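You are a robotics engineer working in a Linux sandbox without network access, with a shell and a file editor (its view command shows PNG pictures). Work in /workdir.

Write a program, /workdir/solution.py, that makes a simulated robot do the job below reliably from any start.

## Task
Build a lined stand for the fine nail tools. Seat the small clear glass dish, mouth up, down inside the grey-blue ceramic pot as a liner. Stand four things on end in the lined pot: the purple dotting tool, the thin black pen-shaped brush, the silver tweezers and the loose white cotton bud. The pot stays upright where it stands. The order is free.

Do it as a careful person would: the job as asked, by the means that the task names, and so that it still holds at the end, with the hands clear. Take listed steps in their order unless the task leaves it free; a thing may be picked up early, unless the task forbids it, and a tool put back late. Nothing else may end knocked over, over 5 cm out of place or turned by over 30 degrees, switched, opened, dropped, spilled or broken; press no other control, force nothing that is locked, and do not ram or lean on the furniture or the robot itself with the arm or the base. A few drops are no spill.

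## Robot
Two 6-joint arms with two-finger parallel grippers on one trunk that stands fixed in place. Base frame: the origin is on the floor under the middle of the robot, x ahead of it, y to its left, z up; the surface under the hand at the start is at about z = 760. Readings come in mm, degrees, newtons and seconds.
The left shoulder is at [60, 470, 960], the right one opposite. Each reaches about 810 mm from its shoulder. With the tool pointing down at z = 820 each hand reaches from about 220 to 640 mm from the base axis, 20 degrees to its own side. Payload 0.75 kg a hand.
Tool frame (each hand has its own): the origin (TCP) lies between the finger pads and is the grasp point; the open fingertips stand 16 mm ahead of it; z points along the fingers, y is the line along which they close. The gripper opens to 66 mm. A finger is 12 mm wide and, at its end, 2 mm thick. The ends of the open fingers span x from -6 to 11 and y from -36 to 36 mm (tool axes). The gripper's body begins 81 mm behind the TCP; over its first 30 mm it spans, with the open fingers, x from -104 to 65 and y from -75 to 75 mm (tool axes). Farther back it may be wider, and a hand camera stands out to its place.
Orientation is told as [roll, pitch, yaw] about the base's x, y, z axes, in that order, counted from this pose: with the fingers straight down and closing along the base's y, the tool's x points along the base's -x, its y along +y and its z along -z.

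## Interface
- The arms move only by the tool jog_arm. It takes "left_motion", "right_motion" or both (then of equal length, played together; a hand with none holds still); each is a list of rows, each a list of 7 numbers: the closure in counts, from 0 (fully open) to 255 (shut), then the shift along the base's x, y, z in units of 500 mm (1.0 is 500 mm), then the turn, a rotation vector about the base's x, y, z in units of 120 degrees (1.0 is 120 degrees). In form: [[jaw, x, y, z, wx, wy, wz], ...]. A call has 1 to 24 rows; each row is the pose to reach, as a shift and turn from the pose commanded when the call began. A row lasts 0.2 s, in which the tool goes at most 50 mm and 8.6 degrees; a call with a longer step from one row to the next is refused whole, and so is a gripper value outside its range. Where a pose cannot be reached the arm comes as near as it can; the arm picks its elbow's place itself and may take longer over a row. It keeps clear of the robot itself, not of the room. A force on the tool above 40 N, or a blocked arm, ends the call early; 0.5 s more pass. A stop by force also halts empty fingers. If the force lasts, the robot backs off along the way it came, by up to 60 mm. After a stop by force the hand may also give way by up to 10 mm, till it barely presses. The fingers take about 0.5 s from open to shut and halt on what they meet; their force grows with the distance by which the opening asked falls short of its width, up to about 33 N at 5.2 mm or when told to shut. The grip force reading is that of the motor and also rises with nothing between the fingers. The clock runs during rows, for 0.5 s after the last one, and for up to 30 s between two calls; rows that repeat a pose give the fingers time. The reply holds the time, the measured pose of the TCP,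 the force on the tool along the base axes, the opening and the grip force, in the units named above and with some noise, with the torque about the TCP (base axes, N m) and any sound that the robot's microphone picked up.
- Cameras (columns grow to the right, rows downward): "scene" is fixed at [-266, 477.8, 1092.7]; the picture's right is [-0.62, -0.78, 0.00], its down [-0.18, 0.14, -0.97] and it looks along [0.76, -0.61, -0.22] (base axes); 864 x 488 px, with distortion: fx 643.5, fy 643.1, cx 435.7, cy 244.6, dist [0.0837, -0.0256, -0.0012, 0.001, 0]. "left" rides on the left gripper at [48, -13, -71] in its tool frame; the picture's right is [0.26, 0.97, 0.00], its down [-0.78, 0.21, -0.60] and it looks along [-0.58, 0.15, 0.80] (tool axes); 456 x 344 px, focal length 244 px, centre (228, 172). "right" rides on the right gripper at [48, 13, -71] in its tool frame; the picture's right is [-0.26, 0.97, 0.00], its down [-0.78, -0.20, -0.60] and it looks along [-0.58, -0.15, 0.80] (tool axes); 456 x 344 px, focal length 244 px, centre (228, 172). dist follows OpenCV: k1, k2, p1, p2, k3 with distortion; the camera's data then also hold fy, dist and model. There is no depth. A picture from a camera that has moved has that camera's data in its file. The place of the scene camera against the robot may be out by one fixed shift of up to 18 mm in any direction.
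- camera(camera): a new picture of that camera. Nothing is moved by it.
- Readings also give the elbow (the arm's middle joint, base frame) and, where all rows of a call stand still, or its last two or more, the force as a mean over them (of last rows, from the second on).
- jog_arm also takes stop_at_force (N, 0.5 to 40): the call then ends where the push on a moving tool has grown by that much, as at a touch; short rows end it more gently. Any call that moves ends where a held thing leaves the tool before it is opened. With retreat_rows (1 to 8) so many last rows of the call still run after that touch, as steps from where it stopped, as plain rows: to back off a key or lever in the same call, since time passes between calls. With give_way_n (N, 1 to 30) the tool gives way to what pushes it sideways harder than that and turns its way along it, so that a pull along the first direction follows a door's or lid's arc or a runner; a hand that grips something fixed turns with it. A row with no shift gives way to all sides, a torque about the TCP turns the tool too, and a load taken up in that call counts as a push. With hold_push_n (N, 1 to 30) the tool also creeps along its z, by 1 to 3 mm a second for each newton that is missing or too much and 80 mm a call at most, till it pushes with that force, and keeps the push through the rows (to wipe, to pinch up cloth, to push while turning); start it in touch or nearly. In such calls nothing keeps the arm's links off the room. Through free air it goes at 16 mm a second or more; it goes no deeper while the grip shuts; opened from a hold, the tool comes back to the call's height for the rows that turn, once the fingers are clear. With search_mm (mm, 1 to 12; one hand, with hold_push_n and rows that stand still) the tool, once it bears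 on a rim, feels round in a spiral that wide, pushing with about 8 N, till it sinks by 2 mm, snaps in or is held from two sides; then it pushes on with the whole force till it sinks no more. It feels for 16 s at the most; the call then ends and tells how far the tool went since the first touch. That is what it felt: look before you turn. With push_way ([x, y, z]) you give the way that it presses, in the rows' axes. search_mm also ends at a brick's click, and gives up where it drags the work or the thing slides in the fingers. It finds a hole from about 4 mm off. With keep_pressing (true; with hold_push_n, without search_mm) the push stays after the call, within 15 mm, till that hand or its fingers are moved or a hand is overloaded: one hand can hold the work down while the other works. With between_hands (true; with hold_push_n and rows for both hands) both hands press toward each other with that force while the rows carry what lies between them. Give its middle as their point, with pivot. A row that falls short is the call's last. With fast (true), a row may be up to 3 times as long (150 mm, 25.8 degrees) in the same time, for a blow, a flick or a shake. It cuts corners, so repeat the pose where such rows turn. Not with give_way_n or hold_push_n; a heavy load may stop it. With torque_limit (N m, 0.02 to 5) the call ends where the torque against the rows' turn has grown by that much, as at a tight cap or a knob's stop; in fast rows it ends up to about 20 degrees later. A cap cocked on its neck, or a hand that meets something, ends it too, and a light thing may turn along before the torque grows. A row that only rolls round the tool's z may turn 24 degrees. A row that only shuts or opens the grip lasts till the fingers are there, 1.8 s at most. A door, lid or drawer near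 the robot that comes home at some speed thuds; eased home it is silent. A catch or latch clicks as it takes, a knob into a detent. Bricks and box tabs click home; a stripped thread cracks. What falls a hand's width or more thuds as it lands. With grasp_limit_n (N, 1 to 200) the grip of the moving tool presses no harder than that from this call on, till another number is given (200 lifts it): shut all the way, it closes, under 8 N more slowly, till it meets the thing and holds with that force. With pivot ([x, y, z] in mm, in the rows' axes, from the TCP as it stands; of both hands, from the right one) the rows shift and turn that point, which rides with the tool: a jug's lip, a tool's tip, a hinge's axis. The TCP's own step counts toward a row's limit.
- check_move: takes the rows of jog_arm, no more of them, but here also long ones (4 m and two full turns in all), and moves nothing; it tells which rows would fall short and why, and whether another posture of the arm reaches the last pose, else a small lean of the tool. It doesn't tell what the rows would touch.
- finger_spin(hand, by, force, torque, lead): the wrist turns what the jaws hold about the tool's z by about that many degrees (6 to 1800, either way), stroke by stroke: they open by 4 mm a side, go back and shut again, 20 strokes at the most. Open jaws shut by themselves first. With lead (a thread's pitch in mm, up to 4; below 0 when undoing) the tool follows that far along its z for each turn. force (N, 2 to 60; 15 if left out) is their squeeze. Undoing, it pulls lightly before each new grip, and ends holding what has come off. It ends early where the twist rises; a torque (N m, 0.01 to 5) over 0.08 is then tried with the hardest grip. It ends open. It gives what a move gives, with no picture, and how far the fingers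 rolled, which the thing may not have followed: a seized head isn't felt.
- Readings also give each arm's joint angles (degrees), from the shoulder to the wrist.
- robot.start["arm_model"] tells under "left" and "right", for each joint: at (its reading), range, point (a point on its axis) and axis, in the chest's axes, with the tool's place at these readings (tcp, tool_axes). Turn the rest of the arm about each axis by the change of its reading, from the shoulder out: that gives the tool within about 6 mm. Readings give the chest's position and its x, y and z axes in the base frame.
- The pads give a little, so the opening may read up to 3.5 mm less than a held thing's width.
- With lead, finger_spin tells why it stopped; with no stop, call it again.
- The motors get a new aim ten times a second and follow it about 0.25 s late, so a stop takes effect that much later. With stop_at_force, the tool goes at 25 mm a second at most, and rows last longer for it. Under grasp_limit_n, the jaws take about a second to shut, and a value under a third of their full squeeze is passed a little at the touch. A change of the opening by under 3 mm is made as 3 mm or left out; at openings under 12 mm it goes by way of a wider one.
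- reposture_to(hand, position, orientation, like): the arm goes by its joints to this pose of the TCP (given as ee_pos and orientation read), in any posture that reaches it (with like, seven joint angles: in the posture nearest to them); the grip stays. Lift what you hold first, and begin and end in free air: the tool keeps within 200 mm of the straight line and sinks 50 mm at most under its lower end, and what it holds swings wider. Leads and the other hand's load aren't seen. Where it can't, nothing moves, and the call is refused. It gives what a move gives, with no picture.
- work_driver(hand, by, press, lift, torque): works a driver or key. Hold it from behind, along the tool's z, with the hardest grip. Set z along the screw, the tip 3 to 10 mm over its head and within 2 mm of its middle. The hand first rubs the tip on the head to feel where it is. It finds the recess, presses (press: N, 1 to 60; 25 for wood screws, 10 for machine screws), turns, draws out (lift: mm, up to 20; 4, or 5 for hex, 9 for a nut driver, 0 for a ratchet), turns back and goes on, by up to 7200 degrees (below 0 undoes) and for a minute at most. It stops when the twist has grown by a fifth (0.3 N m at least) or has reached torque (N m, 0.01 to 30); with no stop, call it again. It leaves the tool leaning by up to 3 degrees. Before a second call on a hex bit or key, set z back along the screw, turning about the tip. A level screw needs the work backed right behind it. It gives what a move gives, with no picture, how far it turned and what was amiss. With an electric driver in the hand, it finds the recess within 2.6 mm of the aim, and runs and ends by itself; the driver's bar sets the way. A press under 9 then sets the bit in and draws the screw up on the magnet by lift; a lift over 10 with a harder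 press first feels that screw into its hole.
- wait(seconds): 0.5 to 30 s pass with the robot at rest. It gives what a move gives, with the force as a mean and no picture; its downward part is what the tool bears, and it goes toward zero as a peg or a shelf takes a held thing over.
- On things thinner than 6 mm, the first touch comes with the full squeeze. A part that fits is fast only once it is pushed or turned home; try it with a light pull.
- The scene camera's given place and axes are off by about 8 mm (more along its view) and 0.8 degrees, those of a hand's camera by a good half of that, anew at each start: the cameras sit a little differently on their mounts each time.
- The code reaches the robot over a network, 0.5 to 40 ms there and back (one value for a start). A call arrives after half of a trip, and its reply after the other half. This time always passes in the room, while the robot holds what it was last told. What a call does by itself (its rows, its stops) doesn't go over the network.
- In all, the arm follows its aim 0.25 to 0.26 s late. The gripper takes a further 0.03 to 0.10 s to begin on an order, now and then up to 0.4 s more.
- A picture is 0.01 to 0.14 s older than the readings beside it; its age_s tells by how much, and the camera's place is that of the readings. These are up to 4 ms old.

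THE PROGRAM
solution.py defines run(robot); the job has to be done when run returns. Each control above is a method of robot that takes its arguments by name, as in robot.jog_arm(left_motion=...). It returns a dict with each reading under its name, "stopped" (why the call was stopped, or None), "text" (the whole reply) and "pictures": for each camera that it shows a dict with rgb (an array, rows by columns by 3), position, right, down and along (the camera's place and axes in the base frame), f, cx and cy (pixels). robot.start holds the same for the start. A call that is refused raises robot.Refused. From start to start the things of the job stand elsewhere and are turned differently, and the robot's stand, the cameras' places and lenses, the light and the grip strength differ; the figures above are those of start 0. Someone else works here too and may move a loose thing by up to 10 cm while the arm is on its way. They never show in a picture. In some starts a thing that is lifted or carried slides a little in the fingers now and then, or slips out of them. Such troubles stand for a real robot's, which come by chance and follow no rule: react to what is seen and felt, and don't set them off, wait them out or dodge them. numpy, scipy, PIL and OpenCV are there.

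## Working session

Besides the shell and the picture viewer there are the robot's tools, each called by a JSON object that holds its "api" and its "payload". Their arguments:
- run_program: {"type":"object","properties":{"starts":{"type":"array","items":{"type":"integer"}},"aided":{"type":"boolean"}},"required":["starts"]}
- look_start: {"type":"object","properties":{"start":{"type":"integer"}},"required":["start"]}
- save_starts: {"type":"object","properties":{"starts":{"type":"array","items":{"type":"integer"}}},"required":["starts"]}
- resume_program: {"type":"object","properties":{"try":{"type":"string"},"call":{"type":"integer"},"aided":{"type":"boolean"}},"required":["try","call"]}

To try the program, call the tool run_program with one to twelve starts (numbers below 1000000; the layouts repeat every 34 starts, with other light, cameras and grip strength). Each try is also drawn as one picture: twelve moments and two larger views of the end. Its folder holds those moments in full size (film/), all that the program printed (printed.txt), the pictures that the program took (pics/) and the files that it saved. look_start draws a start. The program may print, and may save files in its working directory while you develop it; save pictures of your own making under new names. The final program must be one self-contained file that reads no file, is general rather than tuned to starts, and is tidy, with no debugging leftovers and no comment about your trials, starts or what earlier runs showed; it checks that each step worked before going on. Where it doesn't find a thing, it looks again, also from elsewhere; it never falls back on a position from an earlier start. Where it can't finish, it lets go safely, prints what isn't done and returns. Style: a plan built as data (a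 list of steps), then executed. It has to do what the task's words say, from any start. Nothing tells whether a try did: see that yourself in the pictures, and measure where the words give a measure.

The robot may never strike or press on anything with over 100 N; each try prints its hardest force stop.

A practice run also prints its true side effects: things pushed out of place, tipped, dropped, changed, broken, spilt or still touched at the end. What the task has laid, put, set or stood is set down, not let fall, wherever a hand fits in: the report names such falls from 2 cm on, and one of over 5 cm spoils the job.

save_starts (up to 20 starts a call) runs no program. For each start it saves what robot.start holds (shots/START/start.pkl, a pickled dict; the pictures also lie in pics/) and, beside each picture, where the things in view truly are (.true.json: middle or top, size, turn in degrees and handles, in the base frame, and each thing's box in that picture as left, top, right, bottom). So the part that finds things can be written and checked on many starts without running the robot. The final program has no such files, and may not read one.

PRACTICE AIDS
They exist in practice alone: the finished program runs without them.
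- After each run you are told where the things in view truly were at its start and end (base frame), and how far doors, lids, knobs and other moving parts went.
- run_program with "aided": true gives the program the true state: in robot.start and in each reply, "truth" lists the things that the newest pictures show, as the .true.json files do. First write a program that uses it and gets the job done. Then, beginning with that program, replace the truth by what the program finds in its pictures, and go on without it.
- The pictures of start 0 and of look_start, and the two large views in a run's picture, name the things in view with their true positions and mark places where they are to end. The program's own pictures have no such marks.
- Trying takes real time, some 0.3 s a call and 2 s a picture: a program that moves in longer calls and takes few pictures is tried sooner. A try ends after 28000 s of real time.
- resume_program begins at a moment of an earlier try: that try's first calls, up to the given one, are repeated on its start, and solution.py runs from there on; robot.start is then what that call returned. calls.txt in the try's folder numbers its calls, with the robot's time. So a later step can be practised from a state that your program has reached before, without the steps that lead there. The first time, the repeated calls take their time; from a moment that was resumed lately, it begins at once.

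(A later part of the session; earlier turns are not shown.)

View /workdir/dev/m0.png

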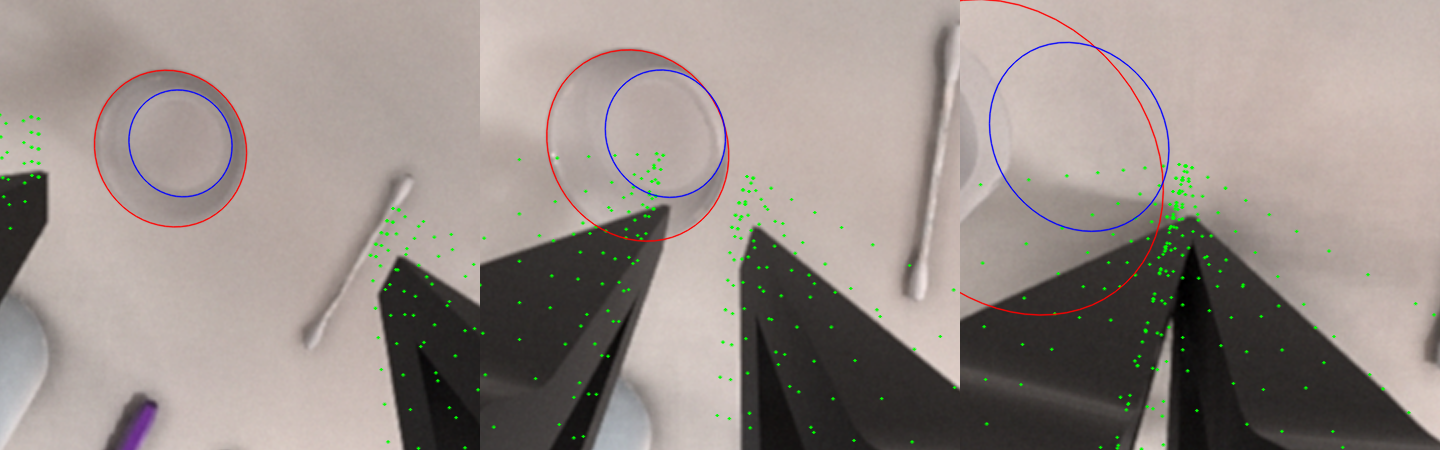

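```bash
cd /workdir && wc -l src/* dev/rec.py && cat src/a_geometry.py src/b_arm.py
```

```text
  203 src/a_geometry.py
  217 src/b_arm.py
   97 src/c_calib.py
  241 src/d_find.py
   59 src/e_dish.py
  349 src/e_plan.py
   57 src/e_watch.py
  378 src/f_job.py
   43 dev/rec.py
 1644 total
import collections
import contextlib
import functools
import itertools
from dataclasses import dataclass

import cv2
import numpy as np
from scipy import ndimage
from scipy.optimize import minimize
from scipy.spatial.distance import cdist
from scipy.spatial.transform import Rotation

# ------------------------------------------------------------------------------------------
# Dimensions (mm and degrees).  The "hand frame" has the tool's axes and its origin in the
# middle of the fingertips' ends.
# ------------------------------------------------------------------------------------------
TABLE = 760.0
MAT = TABLE + 1.0
FULL_OPENING = 66.0
TIP_WIDTH = 11.0
TIP_IN_TOOL = np.array([2.5, 0.0, 16.0])
DOWN = np.diag([-1.0, 1.0, -1.0])  # tool axes at orientation [0, 0, 0]
UP = np.array([0.0, 0.0, 1.0])
# Sections of a finger: distance behind the tip, from x, to x, inner y, outer y.
FINGER = np.array([[0, -5.5, 5.5, 0, 1.2], [50, -23.5, 18, 2, 23.5], [70, -30, 29, 4, 28],
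                   [97, -30, 29, 4, 29]])
# Boxes round the rest of the hand: x, y and z ranges.
HAND_BOXES = [((-32, 24), (-76, 76), (-128, -96)), ((-108, -55), (-24, 24), (-150, -104)),
              ((30, 64), (-26, 26), (-128, -92)), ((-45, 40), (-45, 45), (-235, -128))]


class Trouble(Exception):
    """A step did not work; the text says why."""


class FellShort(Trouble):
    """An arm gave up a move part of the way."""


def unit(v):
    return np.asarray(v, float) / np.linalg.norm(v)


def turn(vector):
    """The rotation matrix of a rotation vector in degrees."""
    return cv2.Rodrigues(np.radians(np.asarray(vector, float)))[0]


def turn_vector(matrix):
    return Rotation.from_matrix(matrix).as_rotvec(degrees=True)


def about_x(angle):
    return turn([angle, 0, 0])


def about_y(angle):
    return turn([0, angle, 0])


def about_z(angle):
    return turn([0, 0, angle])


def heading(angle):
    return np.array([np.cos(np.radians(angle)), np.sin(np.radians(angle)), 0.0])


def bearing(vector):
    return np.degrees(np.arctan2(vector[1], vector[0]))


def at_height(point, z):
    return np.array([point[0], point[1], z], float)


def hand_axes(yaw, pitch=0.0, roll=0.0):
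    """Fingers down, camera on the side opposite to `yaw`; a positive pitch lifts the camera."""
    return about_z(yaw) @ DOWN @ about_x(roll) @ about_y(pitch)


def finger_points(opening, sign, step=6.0):
    """Points on the outline of one finger, in the hand frame."""
    back = np.r_[np.arange(0, FINGER[-1, 0], step), FINGER[:, 0]]
    x0, x1, inner, outer = (np.interp(back, FINGER[:, 0], FINGER[:, k]) for k in range(1, 5))
    return np.vstack([np.c_[x0 + (x1 - x0) * share, sign * (y + opening / 2), -back]
                      for share in np.linspace(0, 1, 5) for y in (inner, outer)])


def finger_parts(tip, axes, opening):
    """Both fingers in the room, as convex bodies."""
    fingers = [finger_points(opening, sign) for sign in (1, -1)]
    return [tip + points[way * (points[:, 2] + FINGER[1, 0]) >= 0] @ axes.T for points in fingers for way in (1, -1)]


@functools.lru_cache(maxsize=64)
def hand_points(opening):
    """Points on the whole hand, in the hand frame."""
    body = [point for box in HAND_BOXES for point in
            itertools.product(*(np.linspace(low, high, int((high - low) / 25) + 2) for low, high in box))]
    return np.vstack([finger_points(opening, 1), finger_points(opening, -1), body])


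def circle(middle, radius, z):
    return np.array([at_height(middle, z) + radius * heading(angle) for angle in range(0, 360, 15)])


# ------------------------------------------------------------------------------------------
# An arm's kinematics
# ------------------------------------------------------------------------------------------
class Chain:
    """A six-joint arm as its motors read it, and the correction that gives its true pose.

    The correction holds joint offsets (6), the base's shift (3) and turn (3), and the
    camera's shift (3) and turn (3) on its mount.
    """
    SPREAD = np.r_[1.5, 1.2, 1.2, 3, 2.5, 3, 8, 8, 6, [0.3] * 3, [5] * 3, [0.5] * 3]
    LINK_TO_TOOL = np.array([[0.0, 0, 1], [0, 1, 0], [-1, 0, 0]])

    def __init__(self, model, chest):
        _, shoulder, _, elbow, _, wrist, _ = np.array(model["point"])
        self.side = np.sign(model["axis"][0][2])
        self.shoulder = shoulder + chest
        self.upper = np.linalg.norm(elbow - shoulder)
        self.fore = np.linalg.norm(wrist - elbow)
        self.hand = np.linalg.norm(model["tcp"] - wrist)
        slope = np.degrees(np.arcsin((elbow - shoulder)[2] / self.upper))
        lean = (90 - slope) * np.sign((elbow - shoulder)[:2] @ (wrist - shoulder)[:2])
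        self.kink = lean - model["at"][1]
        self.limits = np.delete(model["range"], 2, 0)
        self.correction = np.zeros(len(self.SPREAD))
        self.mount = None            # the camera's place and axes in the tool frame
        self.tip_in_camera = None

    def forward(self, q):
        waist = about_z(self.side * q[0])
        fore = waist @ about_y(q[1] + q[2] - 90)
        axes = (fore @ about_x(self.side * q[3]) @ about_y(q[4]) @ about_x(self.side * q[5])
                @ self.LINK_TO_TOOL)
        upper = waist @ about_y(q[1] + self.kink - 90)
        return (self.shoulder + upper[:, 0] * self.upper + fore[:, 0] * self.fore
                + axes[:, 2] * self.hand), axes

    def inverse(self, position, axes):
        """Joint angles for a tool pose; the arm is left stretched where it is too short."""
        wrist = position - axes[:, 2] * self.hand - self.shoulder
        span = np.linalg.norm(wrist)
        bend = [np.degrees(np.arccos(np.clip((a * a + span * span - b * b) / (2 * a * span), -1, 1)))
                for a, b in ((self.upper, self.fore), (self.fore, self.upper))]
        shoulder = 90 - self.kink - np.degrees(np.arcsin(wrist[2] / span)) - bend[0]
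        elbow = sum(bend) + self.kink
        rest = ((about_z(bearing(wrist)) @ about_y(shoulder + elbow - 90)).T @ axes
                @ self.LINK_TO_TOOL.T)
        roll, pitch, spin = np.degrees([np.arctan2(rest[1, 0], -rest[2, 0]),
                                        np.arccos(np.clip(rest[0, 0], -1, 1)),
                                        np.arctan2(rest[0, 1], rest[0, 2])])
        return np.array([self.side * bearing(wrist), shoulder, elbow, self.side * roll, pitch,
                         self.side * spin])

    def true_tool(self, q, correction):
        position, axes = self.forward(q + correction[:6])
        base = turn(correction[9:12])
        return self.shoulder + correction[6:9] + base @ (position - self.shoulder), base @ axes

    def true_mount(self, correction):
        return self.mount[0] + correction[12:15], turn(correction[15:18]) @ self.mount[1]

    def camera(self, q, correction=None):
        correction = self.correction if correction is None else correction
        position, axes = self.true_tool(q, correction)
        place, view_axes = self.true_mount(correction)
        return position + axes @ place, axes @ view_axes

    def tip_offset(self):
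        if self.tip_in_camera is None:
            return TIP_IN_TOOL
        place, view_axes = self.true_mount(self.correction)
        return place + view_axes @ self.tip_in_camera

    def pose(self, q):
        """The true hand frame at these joint readings."""
        position, axes = self.true_tool(q, self.correction)
        return position + axes @ self.tip_offset(), axes

    def solve(self, tip, axes):
        """The joint readings at which the hand frame truly has this pose."""
        base = turn(self.correction[9:12])
        position = tip - axes @ self.tip_offset() - self.correction[6:9] - self.shoulder
        return self.inverse(self.shoulder + base.T @ position, base.T @ axes) - self.correction[:6]

    def ease(self, q):
        """How many degrees a posture keeps from limits, a stretched arm and a straight wrist."""
        return min((q - self.limits[:, 0]).min() - 4, (self.limits[:, 1] - q).min() - 4,
                   (q[2] - self.kink - 16) / 1.5, q[4] - 16)

    def outline(self, q):
        """Points on the open hand and round the forearm."""
        tip, axes = self.pose(q)
        wrist = tip - axes[:, 2] * (self.hand + TIP_IN_TOOL[2])
        elbow = self.shoulder + (about_z(self.side * q[0]) @ about_y(q[1] + self.kink - 90))[:, 0] * self.upper
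        forearm = np.linspace(wrist, elbow, 8)[:, None] + 40 * np.vstack([np.eye(3), -np.eye(3)])
        return np.vstack([tip + hand_points(FULL_OPENING)[::3] @ axes.T, *forearm])
# ------------------------------------------------------------------------------------------
# Pictures
# ------------------------------------------------------------------------------------------
class View:
    """A hand camera's picture, placed by the arm's latest correction."""

    def __init__(self, chain, picture, opening):
        self.chain, self.rgb, self.opening = chain, np.asarray(picture["rgb"]), opening
        self.shade = np.log(self.rgb.mean(axis=2, dtype=np.float32) + 8)
        self.focal = picture["f"]
        self.centre = np.array([picture["cx"], picture["cy"]]) - 0.5
        axes = np.c_[picture["right"], picture["down"], picture["along"]] @ chain.mount[1].T
        self.q = chain.inverse(picture["position"] - axes @ chain.mount[0], axes)
        self.place()

    def place(self):
        self.origin, self.axes = self.chain.camera(self.q)
        self.free = np.pad(np.ones(np.subtract(self.shade.shape, 4), np.uint8), 2)
        if self.chain.tip_in_camera is not None:
            self.free = self.without(finger_parts(*self.chain.pose(self.q), self.opening))

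    def without(self, bodies):
        """The free pixels that none of these convex bodies covers."""
        free = self.free.copy()
        for points in bodies:
            points = points[(points - self.origin) @ self.axes[:, 2] > 8]
            if len(points) > 2:
                hull = cv2.convexHull(np.round(self.project(points)).astype(np.int32))
                cv2.fillConvexPoly(free, hull, 0)
                cv2.polylines(free, [hull], True, 0, 6)
        return free

    def project(self, points):
        local = (points - self.origin) @ self.axes
        return self.centre + self.focal * local[..., :2] / np.maximum(local[..., 2:], 1.0)

    def rays(self, pixels):
        flat = (np.asarray(pixels, float) - self.centre) / self.focal
        return np.concatenate([flat, np.ones_like(flat[..., :1])], -1)

    def sample(self, image, points, interpolation=cv2.INTER_LINEAR):
        """The image's values at a two-dimensional array of points in the room."""
        pixels = self.project(points).astype(np.float32)
        return cv2.remap(image, pixels[..., 0], pixels[..., 1], interpolation,
                         borderMode=cv2.BORDER_REPLICATE)

    def shows(self, points, hidden=()):
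        return self.sample(self.without(hidden), points, cv2.INTER_NEAREST) > 0

    def weight(self, points, hidden=()):
        """How well the picture shows these points of a level plane: about 1 from 250 mm above."""
        offset = (points - self.origin).astype(np.float32)
        square = np.sum(offset ** 2, axis=-1)
        return self.shows(points, hidden) * np.minimum((250 * offset[..., 2] / square) ** 2, 2)


# ------------------------------------------------------------------------------------------
# Moving an arm
# ------------------------------------------------------------------------------------------
class Arm:
    """Moves one arm in terms of its true hand frame, allowing for sag and friction."""
    PLAY = np.array([0.1, 1.55, 0.7, 0.1, 0.0, 0.0])  # lost motion of a joint that turns back
    STIFFNESS = 13.0                                  # newtons at the hand per degree at the shoulder
    STILL = np.array([0.06, 0.07, 0.09, 0.25, 0.2, 0.5])

    def __init__(self, robot, name, reply):
        self.robot, self.name = robot, name
        self.reply = reply               # the latest readings, shared by both arms
        self.chain = Chain(robot.start["arm_model"][name], robot.start["chest position"])
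        self.jaw = 0.0
        self.load = np.zeros((0, 3))     # points of what is held, in the hand frame
        self.forget_command()

    def forget_command(self):
        self.command = self.q
        self.way = np.zeros(6)

    def read_pose(self):
        angles = self.reply[self.name + "_orientation"]
        return (np.array(self.reply[self.name + "_ee_pos"]),
                Rotation.from_euler("xyz", angles, degrees=True).as_matrix() @ DOWN)

    @property
    def q(self):
        return self.chain.inverse(*self.read_pose())

    @property
    def pose(self):
        return self.chain.pose(self.q)

    @property
    def opening(self):
        return self.reply[self.name + "_grip_width"]

    def look(self):
        picture = self.robot.camera(camera=self.name)["pictures"][self.name]
        if self.chain.mount is None:
            position, axes = self.read_pose()
            view_axes = np.c_[picture["right"], picture["down"], picture["along"]]
            self.chain.mount = (axes.T @ (picture["position"] - position),
                                Rotation.from_matrix(axes.T @ view_axes).as_matrix())
        return View(self.chain, picture, self.opening)

    def send(self, commands):
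        """Plays joint commands as rows of jog_arm."""
        poses = [self.chain.forward(self.command)]
        steps = []
        for start, end in zip([self.command] + commands, commands):
            goal = self.chain.forward(end)
            count = int(max(np.linalg.norm(goal[0] - poses[-1][0]) / 46,
                            np.linalg.norm(turn_vector(goal[1] @ poses[-1][1].T)) / 8.0)) + 1
            for k in range(1, count + 1):
                steps.append(start + (end - start) * k / count)
                poses.append(self.chain.forward(steps[-1]))
        for first in range(0, len(steps), 20):
            position, axes = poses[first]
            rows = [[float(v) for v in (self.jaw, *((p - position) / 500), *(turn_vector(a @ axes.T) / 120))]
                    for p, a in poses[first + 1:first + 21]]
            lag = self.command - self.q
            self.reply.update(self.robot.jog_arm(**{self.name + "_motion": rows}))
            self.command = steps[first + len(rows) - 1]
            if self.reply["stopped"]:
                self.forget_command()
                raise Trouble(f"the {self.name} arm was stopped: {self.reply['stopped']}")
            if "as far as the arm can" in self.reply["text"] or np.abs(self.command - self.q - lag).max() > 9:
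                self.command = self.q + lag
                raise FellShort(f"the {self.name} arm fell short of its aim")

    def follow(self, path):
        """Goes through these joint readings, leading each joint by its present lag."""
        previous = self.q
        lead = self.command - previous
        commands = []
        for q in path:
            moving = np.abs(q - previous) > self.STILL
            way = np.where(moving, np.sign(q - previous), self.way)
            lead = lead + (way - self.way) * self.PLAY / 2
            previous = np.where(moving, q, previous)
            self.way = way
            commands.append(previous + lead)
        self.send(commands + commands[-1:])

    def straight(self, start, tip, axes, step):
        """Joint readings along a straight line from a pose."""
        swing = turn_vector(axes @ start[1].T)
        count = int(max(np.linalg.norm(tip - start[0]) / step, np.linalg.norm(swing) / 5)) + 1
        return [self.chain.solve(start[0] + (tip - start[0]) * k / count, turn(swing * k / count) @ start[1])
                for k in range(1, count + 1)]

    def slide(self, tip, axes, step=15.0):
        self.follow(self.straight(self.pose, tip, axes, step))

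    def lower(self, tip, axes, stages):
        """Comes straight down by these heights over the pose; each makes up for the last one's error."""
        for height in (*stages, 0):
            self.slide(tip + height * UP, axes, step=5.0)

    def settle(self, tip, axes):
        """Makes up for what a descent has left over."""
        for _ in range(2):
            error = self.pose[0] - tip
            if error[2] > 1.8 or np.linalg.norm(error[:2]) > 2.2:
                self.slide(tip, axes)

    def touch_down(self, tip, axes):
        """Comes down until the hand or its load rests on the table, then eases off."""
        self.lower(tip - 2.5 * UP, axes, (18, 9))
        self.send([self.command + self.q - self.chain.solve(tip - 2.5 * UP, axes)])
        push = self.reply[self.name + "_ft_force"][2]
        if push > 7:
            self.send([self.command - [0, min(push - 5, 8) / self.STIFFNESS, 0, 0, 0, 0]])

    def lowest(self, q):
        tip, axes = self.chain.pose(q)
        return tip[2] + (np.vstack([hand_points(round(self.opening)), self.load]) @ axes[2]).min()

    def raised(self, q, height):
        """The posture lifted at the shoulder, if need be, until all is above this height."""
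        q = q.copy()
        while self.lowest(q) < height:
            q[1] -= 0.3
        return q

    def way_up(self, q, height):
        """Postures straight up from this one, to that height or as far as the arm reaches."""
        tip, axes = self.chain.pose(q)
        rise = max(height - self.lowest(q), 0.0)
        path = self.straight((tip, axes), tip + rise * UP, axes, 25.0)
        return [q] + list(itertools.takewhile(lambda p: self.chain.ease(p) > -2, path))

    def way_over(self, goal, height):
        """Postures up from here, over everything lower than `height`, and down to the goal."""
        up, down = self.way_up(self.q, height), self.way_up(goal, height)[::-1]
        change = down[0] - up[-1]
        count = int(max(np.abs(change[:3]).max() / 4, np.linalg.norm(change[3:]) / 7)) + 1
        return up[1:] + [self.raised(up[-1] + change * k / count, height) for k in range(count + 1)] + down

    def travel(self, tip, axes, height):
        goal = self.chain.solve(np.asarray(tip, float), axes)
        for _ in range(3 if self.chain.ease(goal) > -4 else 0):
            with contextlib.suppress(FellShort):
                return self.follow(self.way_over(goal, height))
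        raise Trouble(f"the {self.name} hand cannot reach {np.round(tip)}")

    @property
    def rest_pose(self):
        return self.chain.shoulder + [240, self.chain.side * 60, 60], DOWN

    def grip(self, opening):
        jaw = float(np.clip(255 * (1 - opening / FULL_OPENING), 0, 255))
        if jaw != self.jaw:
            self.jaw = jaw
            self.send([self.command] * 3)

    def look_still(self):
        self.send([self.command])
        return self.look()
```

```bash
cd /workdir && cat src/c_calib.py src/d_find.py
```

```text
# ------------------------------------------------------------------------------------------
# Calibration: where the cameras and the fingertips truly are
# ------------------------------------------------------------------------------------------
def plane_grid(low, high, z, step=1.0):
    x, y = np.meshgrid(np.arange(low[0], high[0], step), np.arange(low[1], high[1], step))
    return np.dstack([x, y, np.full_like(x, z)]).astype(np.float32)


def find_fingertips(views):
    """The hand frame's origin in the camera's frame, from the open fingers' outline."""
    view, chain = views[0], views[0].chain
    greys = [cv2.cvtColor(v.rgb, cv2.COLOR_RGB2GRAY).astype(np.float32) for v in views]
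    grey = np.percentile([g / np.percentile(g, 80) for g in greys], 70, axis=0).astype(np.float32)
    zoom = 4
    grey = cv2.resize(grey, None, fx=zoom, fy=zoom, interpolation=cv2.INTER_CUBIC)
    _, labels = cv2.connectedComponents((grey < 0.55).astype(np.uint8))
    place, axes = chain.mount
    corners = [np.array([TIP_WIDTH / 2, sign * view.opening / 2, 0]) for sign in (-1, 1)]

    def pixel(point):
        local = axes.T @ (point + TIP_IN_TOOL - place)
        return view.centre + view.focal * local[:2] / local[2]

    seen = []
    for corner in corners:
        sign = np.sign(corner[1])
        inside = pixel(corner + [0, sign * 6, -25])
        rows, columns = np.nonzero(labels == labels[int(inside[1] * zoom), int(inside[0] * zoom)])
        outline = (np.c_[columns, rows] + 0.5) / zoom - 0.5
        outline = outline[np.linalg.norm(outline - pixel(corner), axis=1) < 40]
        outward = unit(pixel(corner + [1, -sign, 0]) - pixel(corner))
        seen.append(view.rays(outline[np.argmax(outline @ outward)]))
    depths = np.linalg.lstsq(np.c_[-seen[0], seen[1]], axes.T @ (corners[1] - corners[0]), rcond=None)[0]
    tip = (seen[0] * depths[0] + seen[1] * depths[1]) / 2 - axes.T @ [TIP_WIDTH / 2, 0, 0]
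    if np.linalg.norm(place + axes @ tip - TIP_IN_TOOL) > 16:
        raise Trouble("the fingertips are not where the camera should show them")
    return tip


def flat_matches(views):
    """Pixels that pairs of pictures show of the same flat pattern on the table."""
    grid = plane_grid((250, -400), (900, 500), MAT)
    sift = cv2.SIFT_create(1500, contrastThreshold=0.02)
    features = []
    for view in views:
        top = view.sample(cv2.cvtColor(view.rgb, cv2.COLOR_RGB2GRAY), grid, cv2.INTER_CUBIC)
        usable = view.shows(grid) & (np.linalg.norm(grid - view.origin, axis=2) < 650)
        keys, descriptors = sift.detectAndCompute(top, cv2.erode(usable.astype(np.uint8), np.ones((7, 7))))
        features.append((np.array([key.pt for key in keys]).reshape(-1, 2) + grid[0, 0, :2], descriptors))
    pairs = []
    for (i, (a, a_looks)), (j, (b, b_looks)) in itertools.combinations(enumerate(features), 2):
        if min(len(a), len(b)) < 12:
            continue
        near = (np.linalg.norm(a[:, None] - b[None], axis=2) < 110).astype(np.uint8)
        found = [m[0] for m in cv2.BFMatcher().knnMatch(a_looks, b_looks, k=2, mask=near)
                 if len(m) == 2 and m[0].distance < 0.75 * m[1].distance]
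        if len(found) < 12:
            continue
        a, b = a[[m.queryIdx for m in found]], b[[m.trainIdx for m in found]]
        warp, agree = cv2.findHomography(a, b, cv2.RANSAC, 1.3)
        if warp is not None and agree.sum() >= 12:
            chosen = np.flatnonzero(agree)[::int(agree.sum()) // 60 + 1]
            pairs.append((i, j, *(views[k].rays(views[k].project(np.c_[p[chosen], np.full(len(chosen), MAT)]))
                                  for k, p in ((i, a), (j, b)))))
    return pairs


def fit_corrections(chains, views, pairs):
    """Corrects both arms so that all pictures agree on the table; returns the misfit in pixels."""
    first, second = (np.concatenate([np.full(len(pair[2]), pair[k]) for pair in pairs]) for k in (0, 1))
    rays = [np.vstack([pair[k] for pair in pairs]) for k in (2, 3)]
    spread = np.tile(Chain.SPREAD, len(chains))

    def misfit(x):
        corrections = dict(zip(chains, x.reshape(len(chains), -1)))
        origins, axes = map(np.array, zip(*(v.chain.camera(v.q, corrections[v.chain]) for v in views)))
        spots, depths = [], []
        for index, local in zip((first, second), rays):
            direction = np.einsum("nij,nj->ni", axes[index], local)
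            depths.append((MAT - origins[index, 2]) / direction[:, 2])
            spots.append(origins[index, :2] + direction[:, :2] * depths[-1][:, None])
        return ((spots[0] - spots[1]) * (2 * views[0].focal / sum(depths))[:, None]).ravel()

    x = np.concatenate([chain.correction for chain in chains])
    for scale in (20, 10, 5, 3, 2, 1, 0.7, 0.7, 0.7):
        error = misfit(x)
        slopes = np.array([(misfit(x + 1e-3 * e) - error) / 1e-3 for e in np.eye(len(x))])
        weight = 0.3 / (1 + (error / scale) ** 2) ** 2
        x = x - np.linalg.solve(slopes * weight @ slopes.T + np.diag(spread ** -2.0),
                                slopes * weight @ error + x / spread ** 2)
    for chain, correction in zip(chains, x.reshape(len(chains), -1)):
        chain.correction = correction
    for view in views:
        view.place()
    return np.median(np.abs(misfit(x)))


# ------------------------------------------------------------------------------------------
# The things of the job, and how they are found on the table
# ------------------------------------------------------------------------------------------
WORK_AREA = np.array([[250.0, -340.0], [650.0, 340.0]])


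@dataclass(frozen=True)
class Vessel:
    """A round, open thing; it is known by its level circles (radius, height, weight)."""
    name: str
    radius: float
    bore: float
    height: float
    grip: tuple        # least and greatest opening of fingers that hold it properly
    circles: tuple
    faintest_edge: float
    least_score: float


@dataclass(frozen=True)
class Rod:
    """A long, thin thing; it is known by strokes (from, to, sideways at both, width, shade).

    Lengths count from the foot, which is the end that it is to stand on.
    """
    name: str
    length: float
    thickness: float
    point: float       # length of its fine end; a rod without one may stand either way up
    holds: tuple       # where to grip it, best first
    grip: tuple        # least and greatest opening of fingers that hold it properly
    seat: tuple        # where in the liner to put its foot
    strokes: tuple
    tint: tuple
    detail: float
    faintest: float
    least_score: float
    shiny: bool = False


@dataclass
class Spot:
    """Where a thing was seen: its middle, and for a rod the bearing from foot to head."""
    middle: np.ndarray
    angle: float
    score: float

    def gap(self, other):
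        """Millimetres plus degrees between two sightings."""
        return np.linalg.norm(self.middle - other.middle) + abs((self.angle - other.angle + 180) % 360 - 180)


GREY, PURPLE = (1 / 3, 1 / 3, 1 / 3), (0.5, -1.0, 0.5)
POT = Vessel("pot", 32, 27, 70, (), ((27.5, 70, 1), (30.5, 70, 1), (31, 0, 0.5)), 0.03, 0.3)
DISH = Vessel("glass dish", 21, 18, 28, (1.5, 7), ((19, 28, 1), (21, 28, 1), (14, 6.5, 1), (17, 0, 0.6)), 0.004, 0.28)
DOTTER = Rod("dotting tool", 125, 7, 31, (76, 68, 84, 60, 50), (4, 9), (-5, 2), ((0, 94, 0, 7, 1),), PURPLE, 6, 0.03, 0.6)
BRUSH = Rod("brush", 125, 7, 31, (76, 68, 84, 60, 50), (4, 9), (0, -5),
            ((0, 94, 0, 7, -1.1), (0, 105, 0, 14, -0.22), (94, 125, 0, 3, -0.3)), GREY, 6, 0.1, 0.65)
TWEEZERS = Rod("tweezers", 110, 9, 0, (65, 59, 71, 53), (-1, 10), (3, 4),
               ((0, 110, 4.3, 2.5, -0.22), (0, 110, -4.3, 2.5, -0.22), (40, 85, 0, 4, -0.3), (0, 105, 0, 11, -0.15)),
               GREY, 7, 0.02, 0.55, shiny=True)
BUD = Rod("cotton bud", 74, 4, 0, (56, 50), (-1, 5), (7, 0),
          ((0, 74, 0, 9, -0.16), (1, 73, 0, 2.2, 0.22), (2, 13, 0, 4, 0.17), (61, 72, 0, 4, 0.17)),
          GREY, 2.5, 0.01, 0.55)
RODS = (DOTTER, BRUSH, TWEEZERS, BUD)


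def around(spot, reach):
    """The part of the work area within this reach of a spot."""
    return np.clip(np.clip(spot.middle[:2].round(), *WORK_AREA) + [[-reach], [reach]], *WORK_AREA)


def blur(image, sigma):
    return cv2.GaussianBlur(image, (0, 0), sigma)


def peak(scores):
    """The highest score of a map with its column and row, to a fraction of a cell."""
    row, column = np.unravel_index(np.argmax(scores[1:-1, 1:-1]), np.subtract(scores.shape, 2))
    near = scores[row:row + 3, column:column + 3]
    shift = [np.clip((a - c) / min(2 * (a - 2 * b + c), -1e-9), -1, 1) for a, b, c in (near[1], near[:, 1])]
    return float(near[1, 1]), np.array([column + 1, row + 1]) + shift


def find_vessel(vessel, views, area, hidden=(), foot=TABLE):
    """The place where the edges in the pictures best follow the vessel's circles."""
    x, y = np.meshgrid(*[np.arange(-35, 36.0)] * 2)
    radial = (x - 1j * y) ** 2 / np.maximum(x * x + y * y, 1)
    agreement, evidence = 0.0, 0.05
    for height in {circle[1] for circle in vessel.circles}:
        grid = plane_grid(area[0] - 35, area[1] + 35, foot + height)
        edges, weights = 0.0, 0.0
        for view in views:
            top = view.sample(view.shade, grid, cv2.INTER_CUBIC)
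            slope = (cv2.Scharr(top, -1, 1, 0) + 1j * cv2.Scharr(top, -1, 0, 1)) / 32
            weight = view.weight(grid, hidden)
            edges = edges + weight * slope ** 2 / (np.abs(slope) ** 2 + vessel.faintest_edge ** 2)
            weights = weights + weight
        ring = sum(share * np.exp(-(np.hypot(x, y) - radius) ** 2) / (11 * radius)
                   for radius, level, share in vessel.circles if level == height)
        agreement = (agreement + cv2.filter2D(edges.real.copy(), -1, (ring * radial).real)
                     - cv2.filter2D(edges.imag.copy(), -1, (ring * radial).imag))
        evidence = evidence + cv2.filter2D(weights, -1, ring) + 0.15 * ring.sum()
    score, place = peak(blur(agreement / evidence, 1.0)[35:-35, 35:-35])
    return Spot(at_height(area[0] + place, foot + vessel.height / 2), 0.0, score)


def contrast_map(views, area, hidden=()):
    """The table from above, as each colour's contrast with its surroundings."""
    grid = plane_grid(*area, TABLE + 3)
    total, weights = 0.0, 0.02
    for view in views:
        top = view.sample(view.rgb, grid, cv2.INTER_CUBIC)
        weight = view.weight(grid, hidden)[..., None]
        total = total + weight * np.log((top + np.float32(8)) / (cv2.medianBlur(top, 31) + np.float32(8)))
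        weights = weights + weight
    return total / weights


def busy(contrast):
    return (blur(np.abs(contrast).mean(axis=2), 2) > 0.07).astype(np.uint8)


def patterned(contrast):
    """The large areas of the map that are covered with print or with other things."""
    disc = cv2.getStructuringElement(cv2.MORPH_ELLIPSE, (21, 21))
    solid = cv2.morphologyEx(cv2.morphologyEx(busy(contrast), cv2.MORPH_CLOSE, disc), cv2.MORPH_OPEN, disc)
    _, labels, stats, _ = cv2.connectedComponentsWithStats(solid)
    return solid * (stats[:, cv2.CC_STAT_AREA] > 9000)[labels]


def rod_pattern(rod, along, across):
    """How a rod looks at these distances from its middle, and the window that frames it."""
    pattern = np.zeros_like(along)
    u = along + rod.length / 2
    for start, end, splay, width, shade in rod.strokes:
        off = np.abs(across - splay * (u - start) / (end - start))
        pattern += shade * np.clip(np.minimum(width / 2 - off, np.minimum(u - start, end - u)) / 2 + 0.5, 0, 1)
    beyond = np.abs(along) - rod.length / 2
    window = (beyond < 14) * (np.abs(across) < rod.thickness / 2 + 8) * np.where(beyond > 0, 3, 1)
    return pattern - blur(pattern, rod.detail), (window / window.sum()).astype(np.float32)


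def correlation(pattern, patch, window, faintest):
    return np.sum(window * pattern * patch) / np.sqrt(
        np.sum(window * (patch ** 2 + faintest ** 2)) * np.sum(window * pattern ** 2) + 1e-12)


def strip_points(spot, along, across):
    return spot.middle + along[..., None] * heading(spot.angle) + across[..., None] * heading(spot.angle + 90)


def look_up(values, origin, points, order=1):
    """A map's values at these points of the table."""
    return ndimage.map_coordinates(values, [points[..., 1] - origin[1], points[..., 0] - origin[0]],
                                   order=order, mode="nearest")


def centred_on_detail(rod, spot, contrast, origin):
    """Slides a rod whose parts may look dark or bright along its line, to cover the most detail."""
    strip = look_up(contrast.mean(axis=2), origin, strip_points(spot, *np.meshgrid(np.arange(-100, 101), np.arange(-10, 11))))
    strip = ndimage.uniform_filter1d(strip, 5, axis=1)
    detail = np.abs(strip - ndimage.gaussian_filter1d(strip, 2, axis=0))[3:-3].max(axis=0)
    middle = 70 + np.argmax(np.convolve(np.log(detail + 0.01), np.ones(rod.length + 1), "same")[70:131])
    foot, head = strip[8:13, middle - 52:middle - 25], strip[8:13, middle + 25:middle + 52]
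    return Spot(spot.middle + (middle - 100) * heading(spot.angle), spot.angle + 180 * (foot.mean() > head.mean()), spot.score)


def match_rod(rod, contrast, origin):
    """The place and bearing at which the rod's pattern correlates best with the map."""
    image = contrast @ np.float32(rod.tint)
    image -= blur(image, rod.detail)
    x, y = np.meshgrid(*[np.arange(-80, 81, dtype=np.float32)] * 2)
    rough = []
    for angle in range(0, 180, 4):
        c, s, _ = np.float32(heading(angle))
        pattern, window = rod_pattern(rod, c * x + s * y, c * y - s * x)
        energy = np.maximum(cv2.filter2D(image ** 2, -1, window), 0) + rod.faintest ** 2
        for flip, way in ((0, 1), (180, -1)):
            agreement = cv2.filter2D(image, -1, (pattern * window)[::way, ::way])
            rough.append((*peak(agreement / np.sqrt(energy * np.sum(window * pattern ** 2))), angle + flip))
    along, across = x[60:-60], y[60:-60]
    pattern, window = rod_pattern(rod, along, across)

    def seen(values, pose):
        c, s, _ = heading(pose[2])
        return ndimage.map_coordinates(values, [pose[1] + s * along + c * across, pose[0] + c * along - s * across], order=1)

    def misfit(pose):
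        return -correlation(pattern, seen(image, pose), window, rod.faintest)

    _, place, angle = max(rough, key=lambda entry: entry[0])
    edges = np.abs(contrast.mean(axis=2) - blur(contrast.mean(axis=2), 2.5))
    choices = []
    for start in ([*place, angle], [*(place - rod.point * heading(angle)[:2]), angle + 180]):
        fit = minimize(misfit, start, method="Nelder-Mead",
                       options={"initial_simplex": start + np.vstack([np.zeros(3), 2 * np.eye(3)]), "xatol": 0.1})
        strip = (along > rod.length / 2 - rod.point + 5) & (along < rod.length / 2 - 5) & (np.abs(across) < 4)
        pointed = seen(edges, fit.x)[strip].sum() / 30
        choices.append((pointed - fit.fun, Spot(at_height(origin + fit.x[:2], TABLE + rod.thickness / 2), fit.x[2], float(-fit.fun))))
    spot = max(choices, key=lambda choice: choice[0])[1]
    return centred_on_detail(rod, spot, contrast, origin) if rod.shiny else spot


def rod_presence(rod, spot, view):
    """How well the part that a picture from close by shows matches the rod at this spot."""
    along, across = np.meshgrid(np.arange(-80, 81, dtype=np.float32), np.arange(-20, 21, dtype=np.float32))
    pattern, window = rod_pattern(rod, along, across)
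    area = around(spot, 90)
    image = contrast_map([view], area) @ np.float32(rod.tint)
    image -= blur(image, rod.detail)
    scores = []
    for aside in np.arange(-4, 4.1, 0.5):
        points = strip_points(spot, along, across + aside)
        scores.append(correlation(pattern, look_up(image, area[0], points), window * view.shows(points), rod.faintest))
    return max(scores)


def rod_line(rod, spot, count=26):
    return spot.middle + np.linspace(-0.5, 0.5, count)[:, None] * rod.length * heading(spot.angle)


def blank(image, rod, spot, origin):
    ends = np.round(rod_line(rod, spot, 2)[:, :2] - origin).astype(int).tolist()
    cv2.line(image, *ends, 0, int(rod.thickness + 10))


def find_rods(rods, contrast, origin):
    """Takes the best match first, and rubs it out so that no other rod can claim it."""
    matches = {rod: match_rod(rod, contrast, origin) for rod in rods}
    found = {}
    while matches:
        rod = max(matches, key=lambda key: matches[key].score)
        spot = matches.pop(rod)
        if spot.score >= rod.least_score:
            found[rod] = spot
            blank(contrast, rod, spot, origin)
            for other in matches:
                if cdist(rod_line(rod, spot), [matches[other].middle]).min() < 15:
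                    matches[other] = match_rod(other, contrast, origin)
    return found
```

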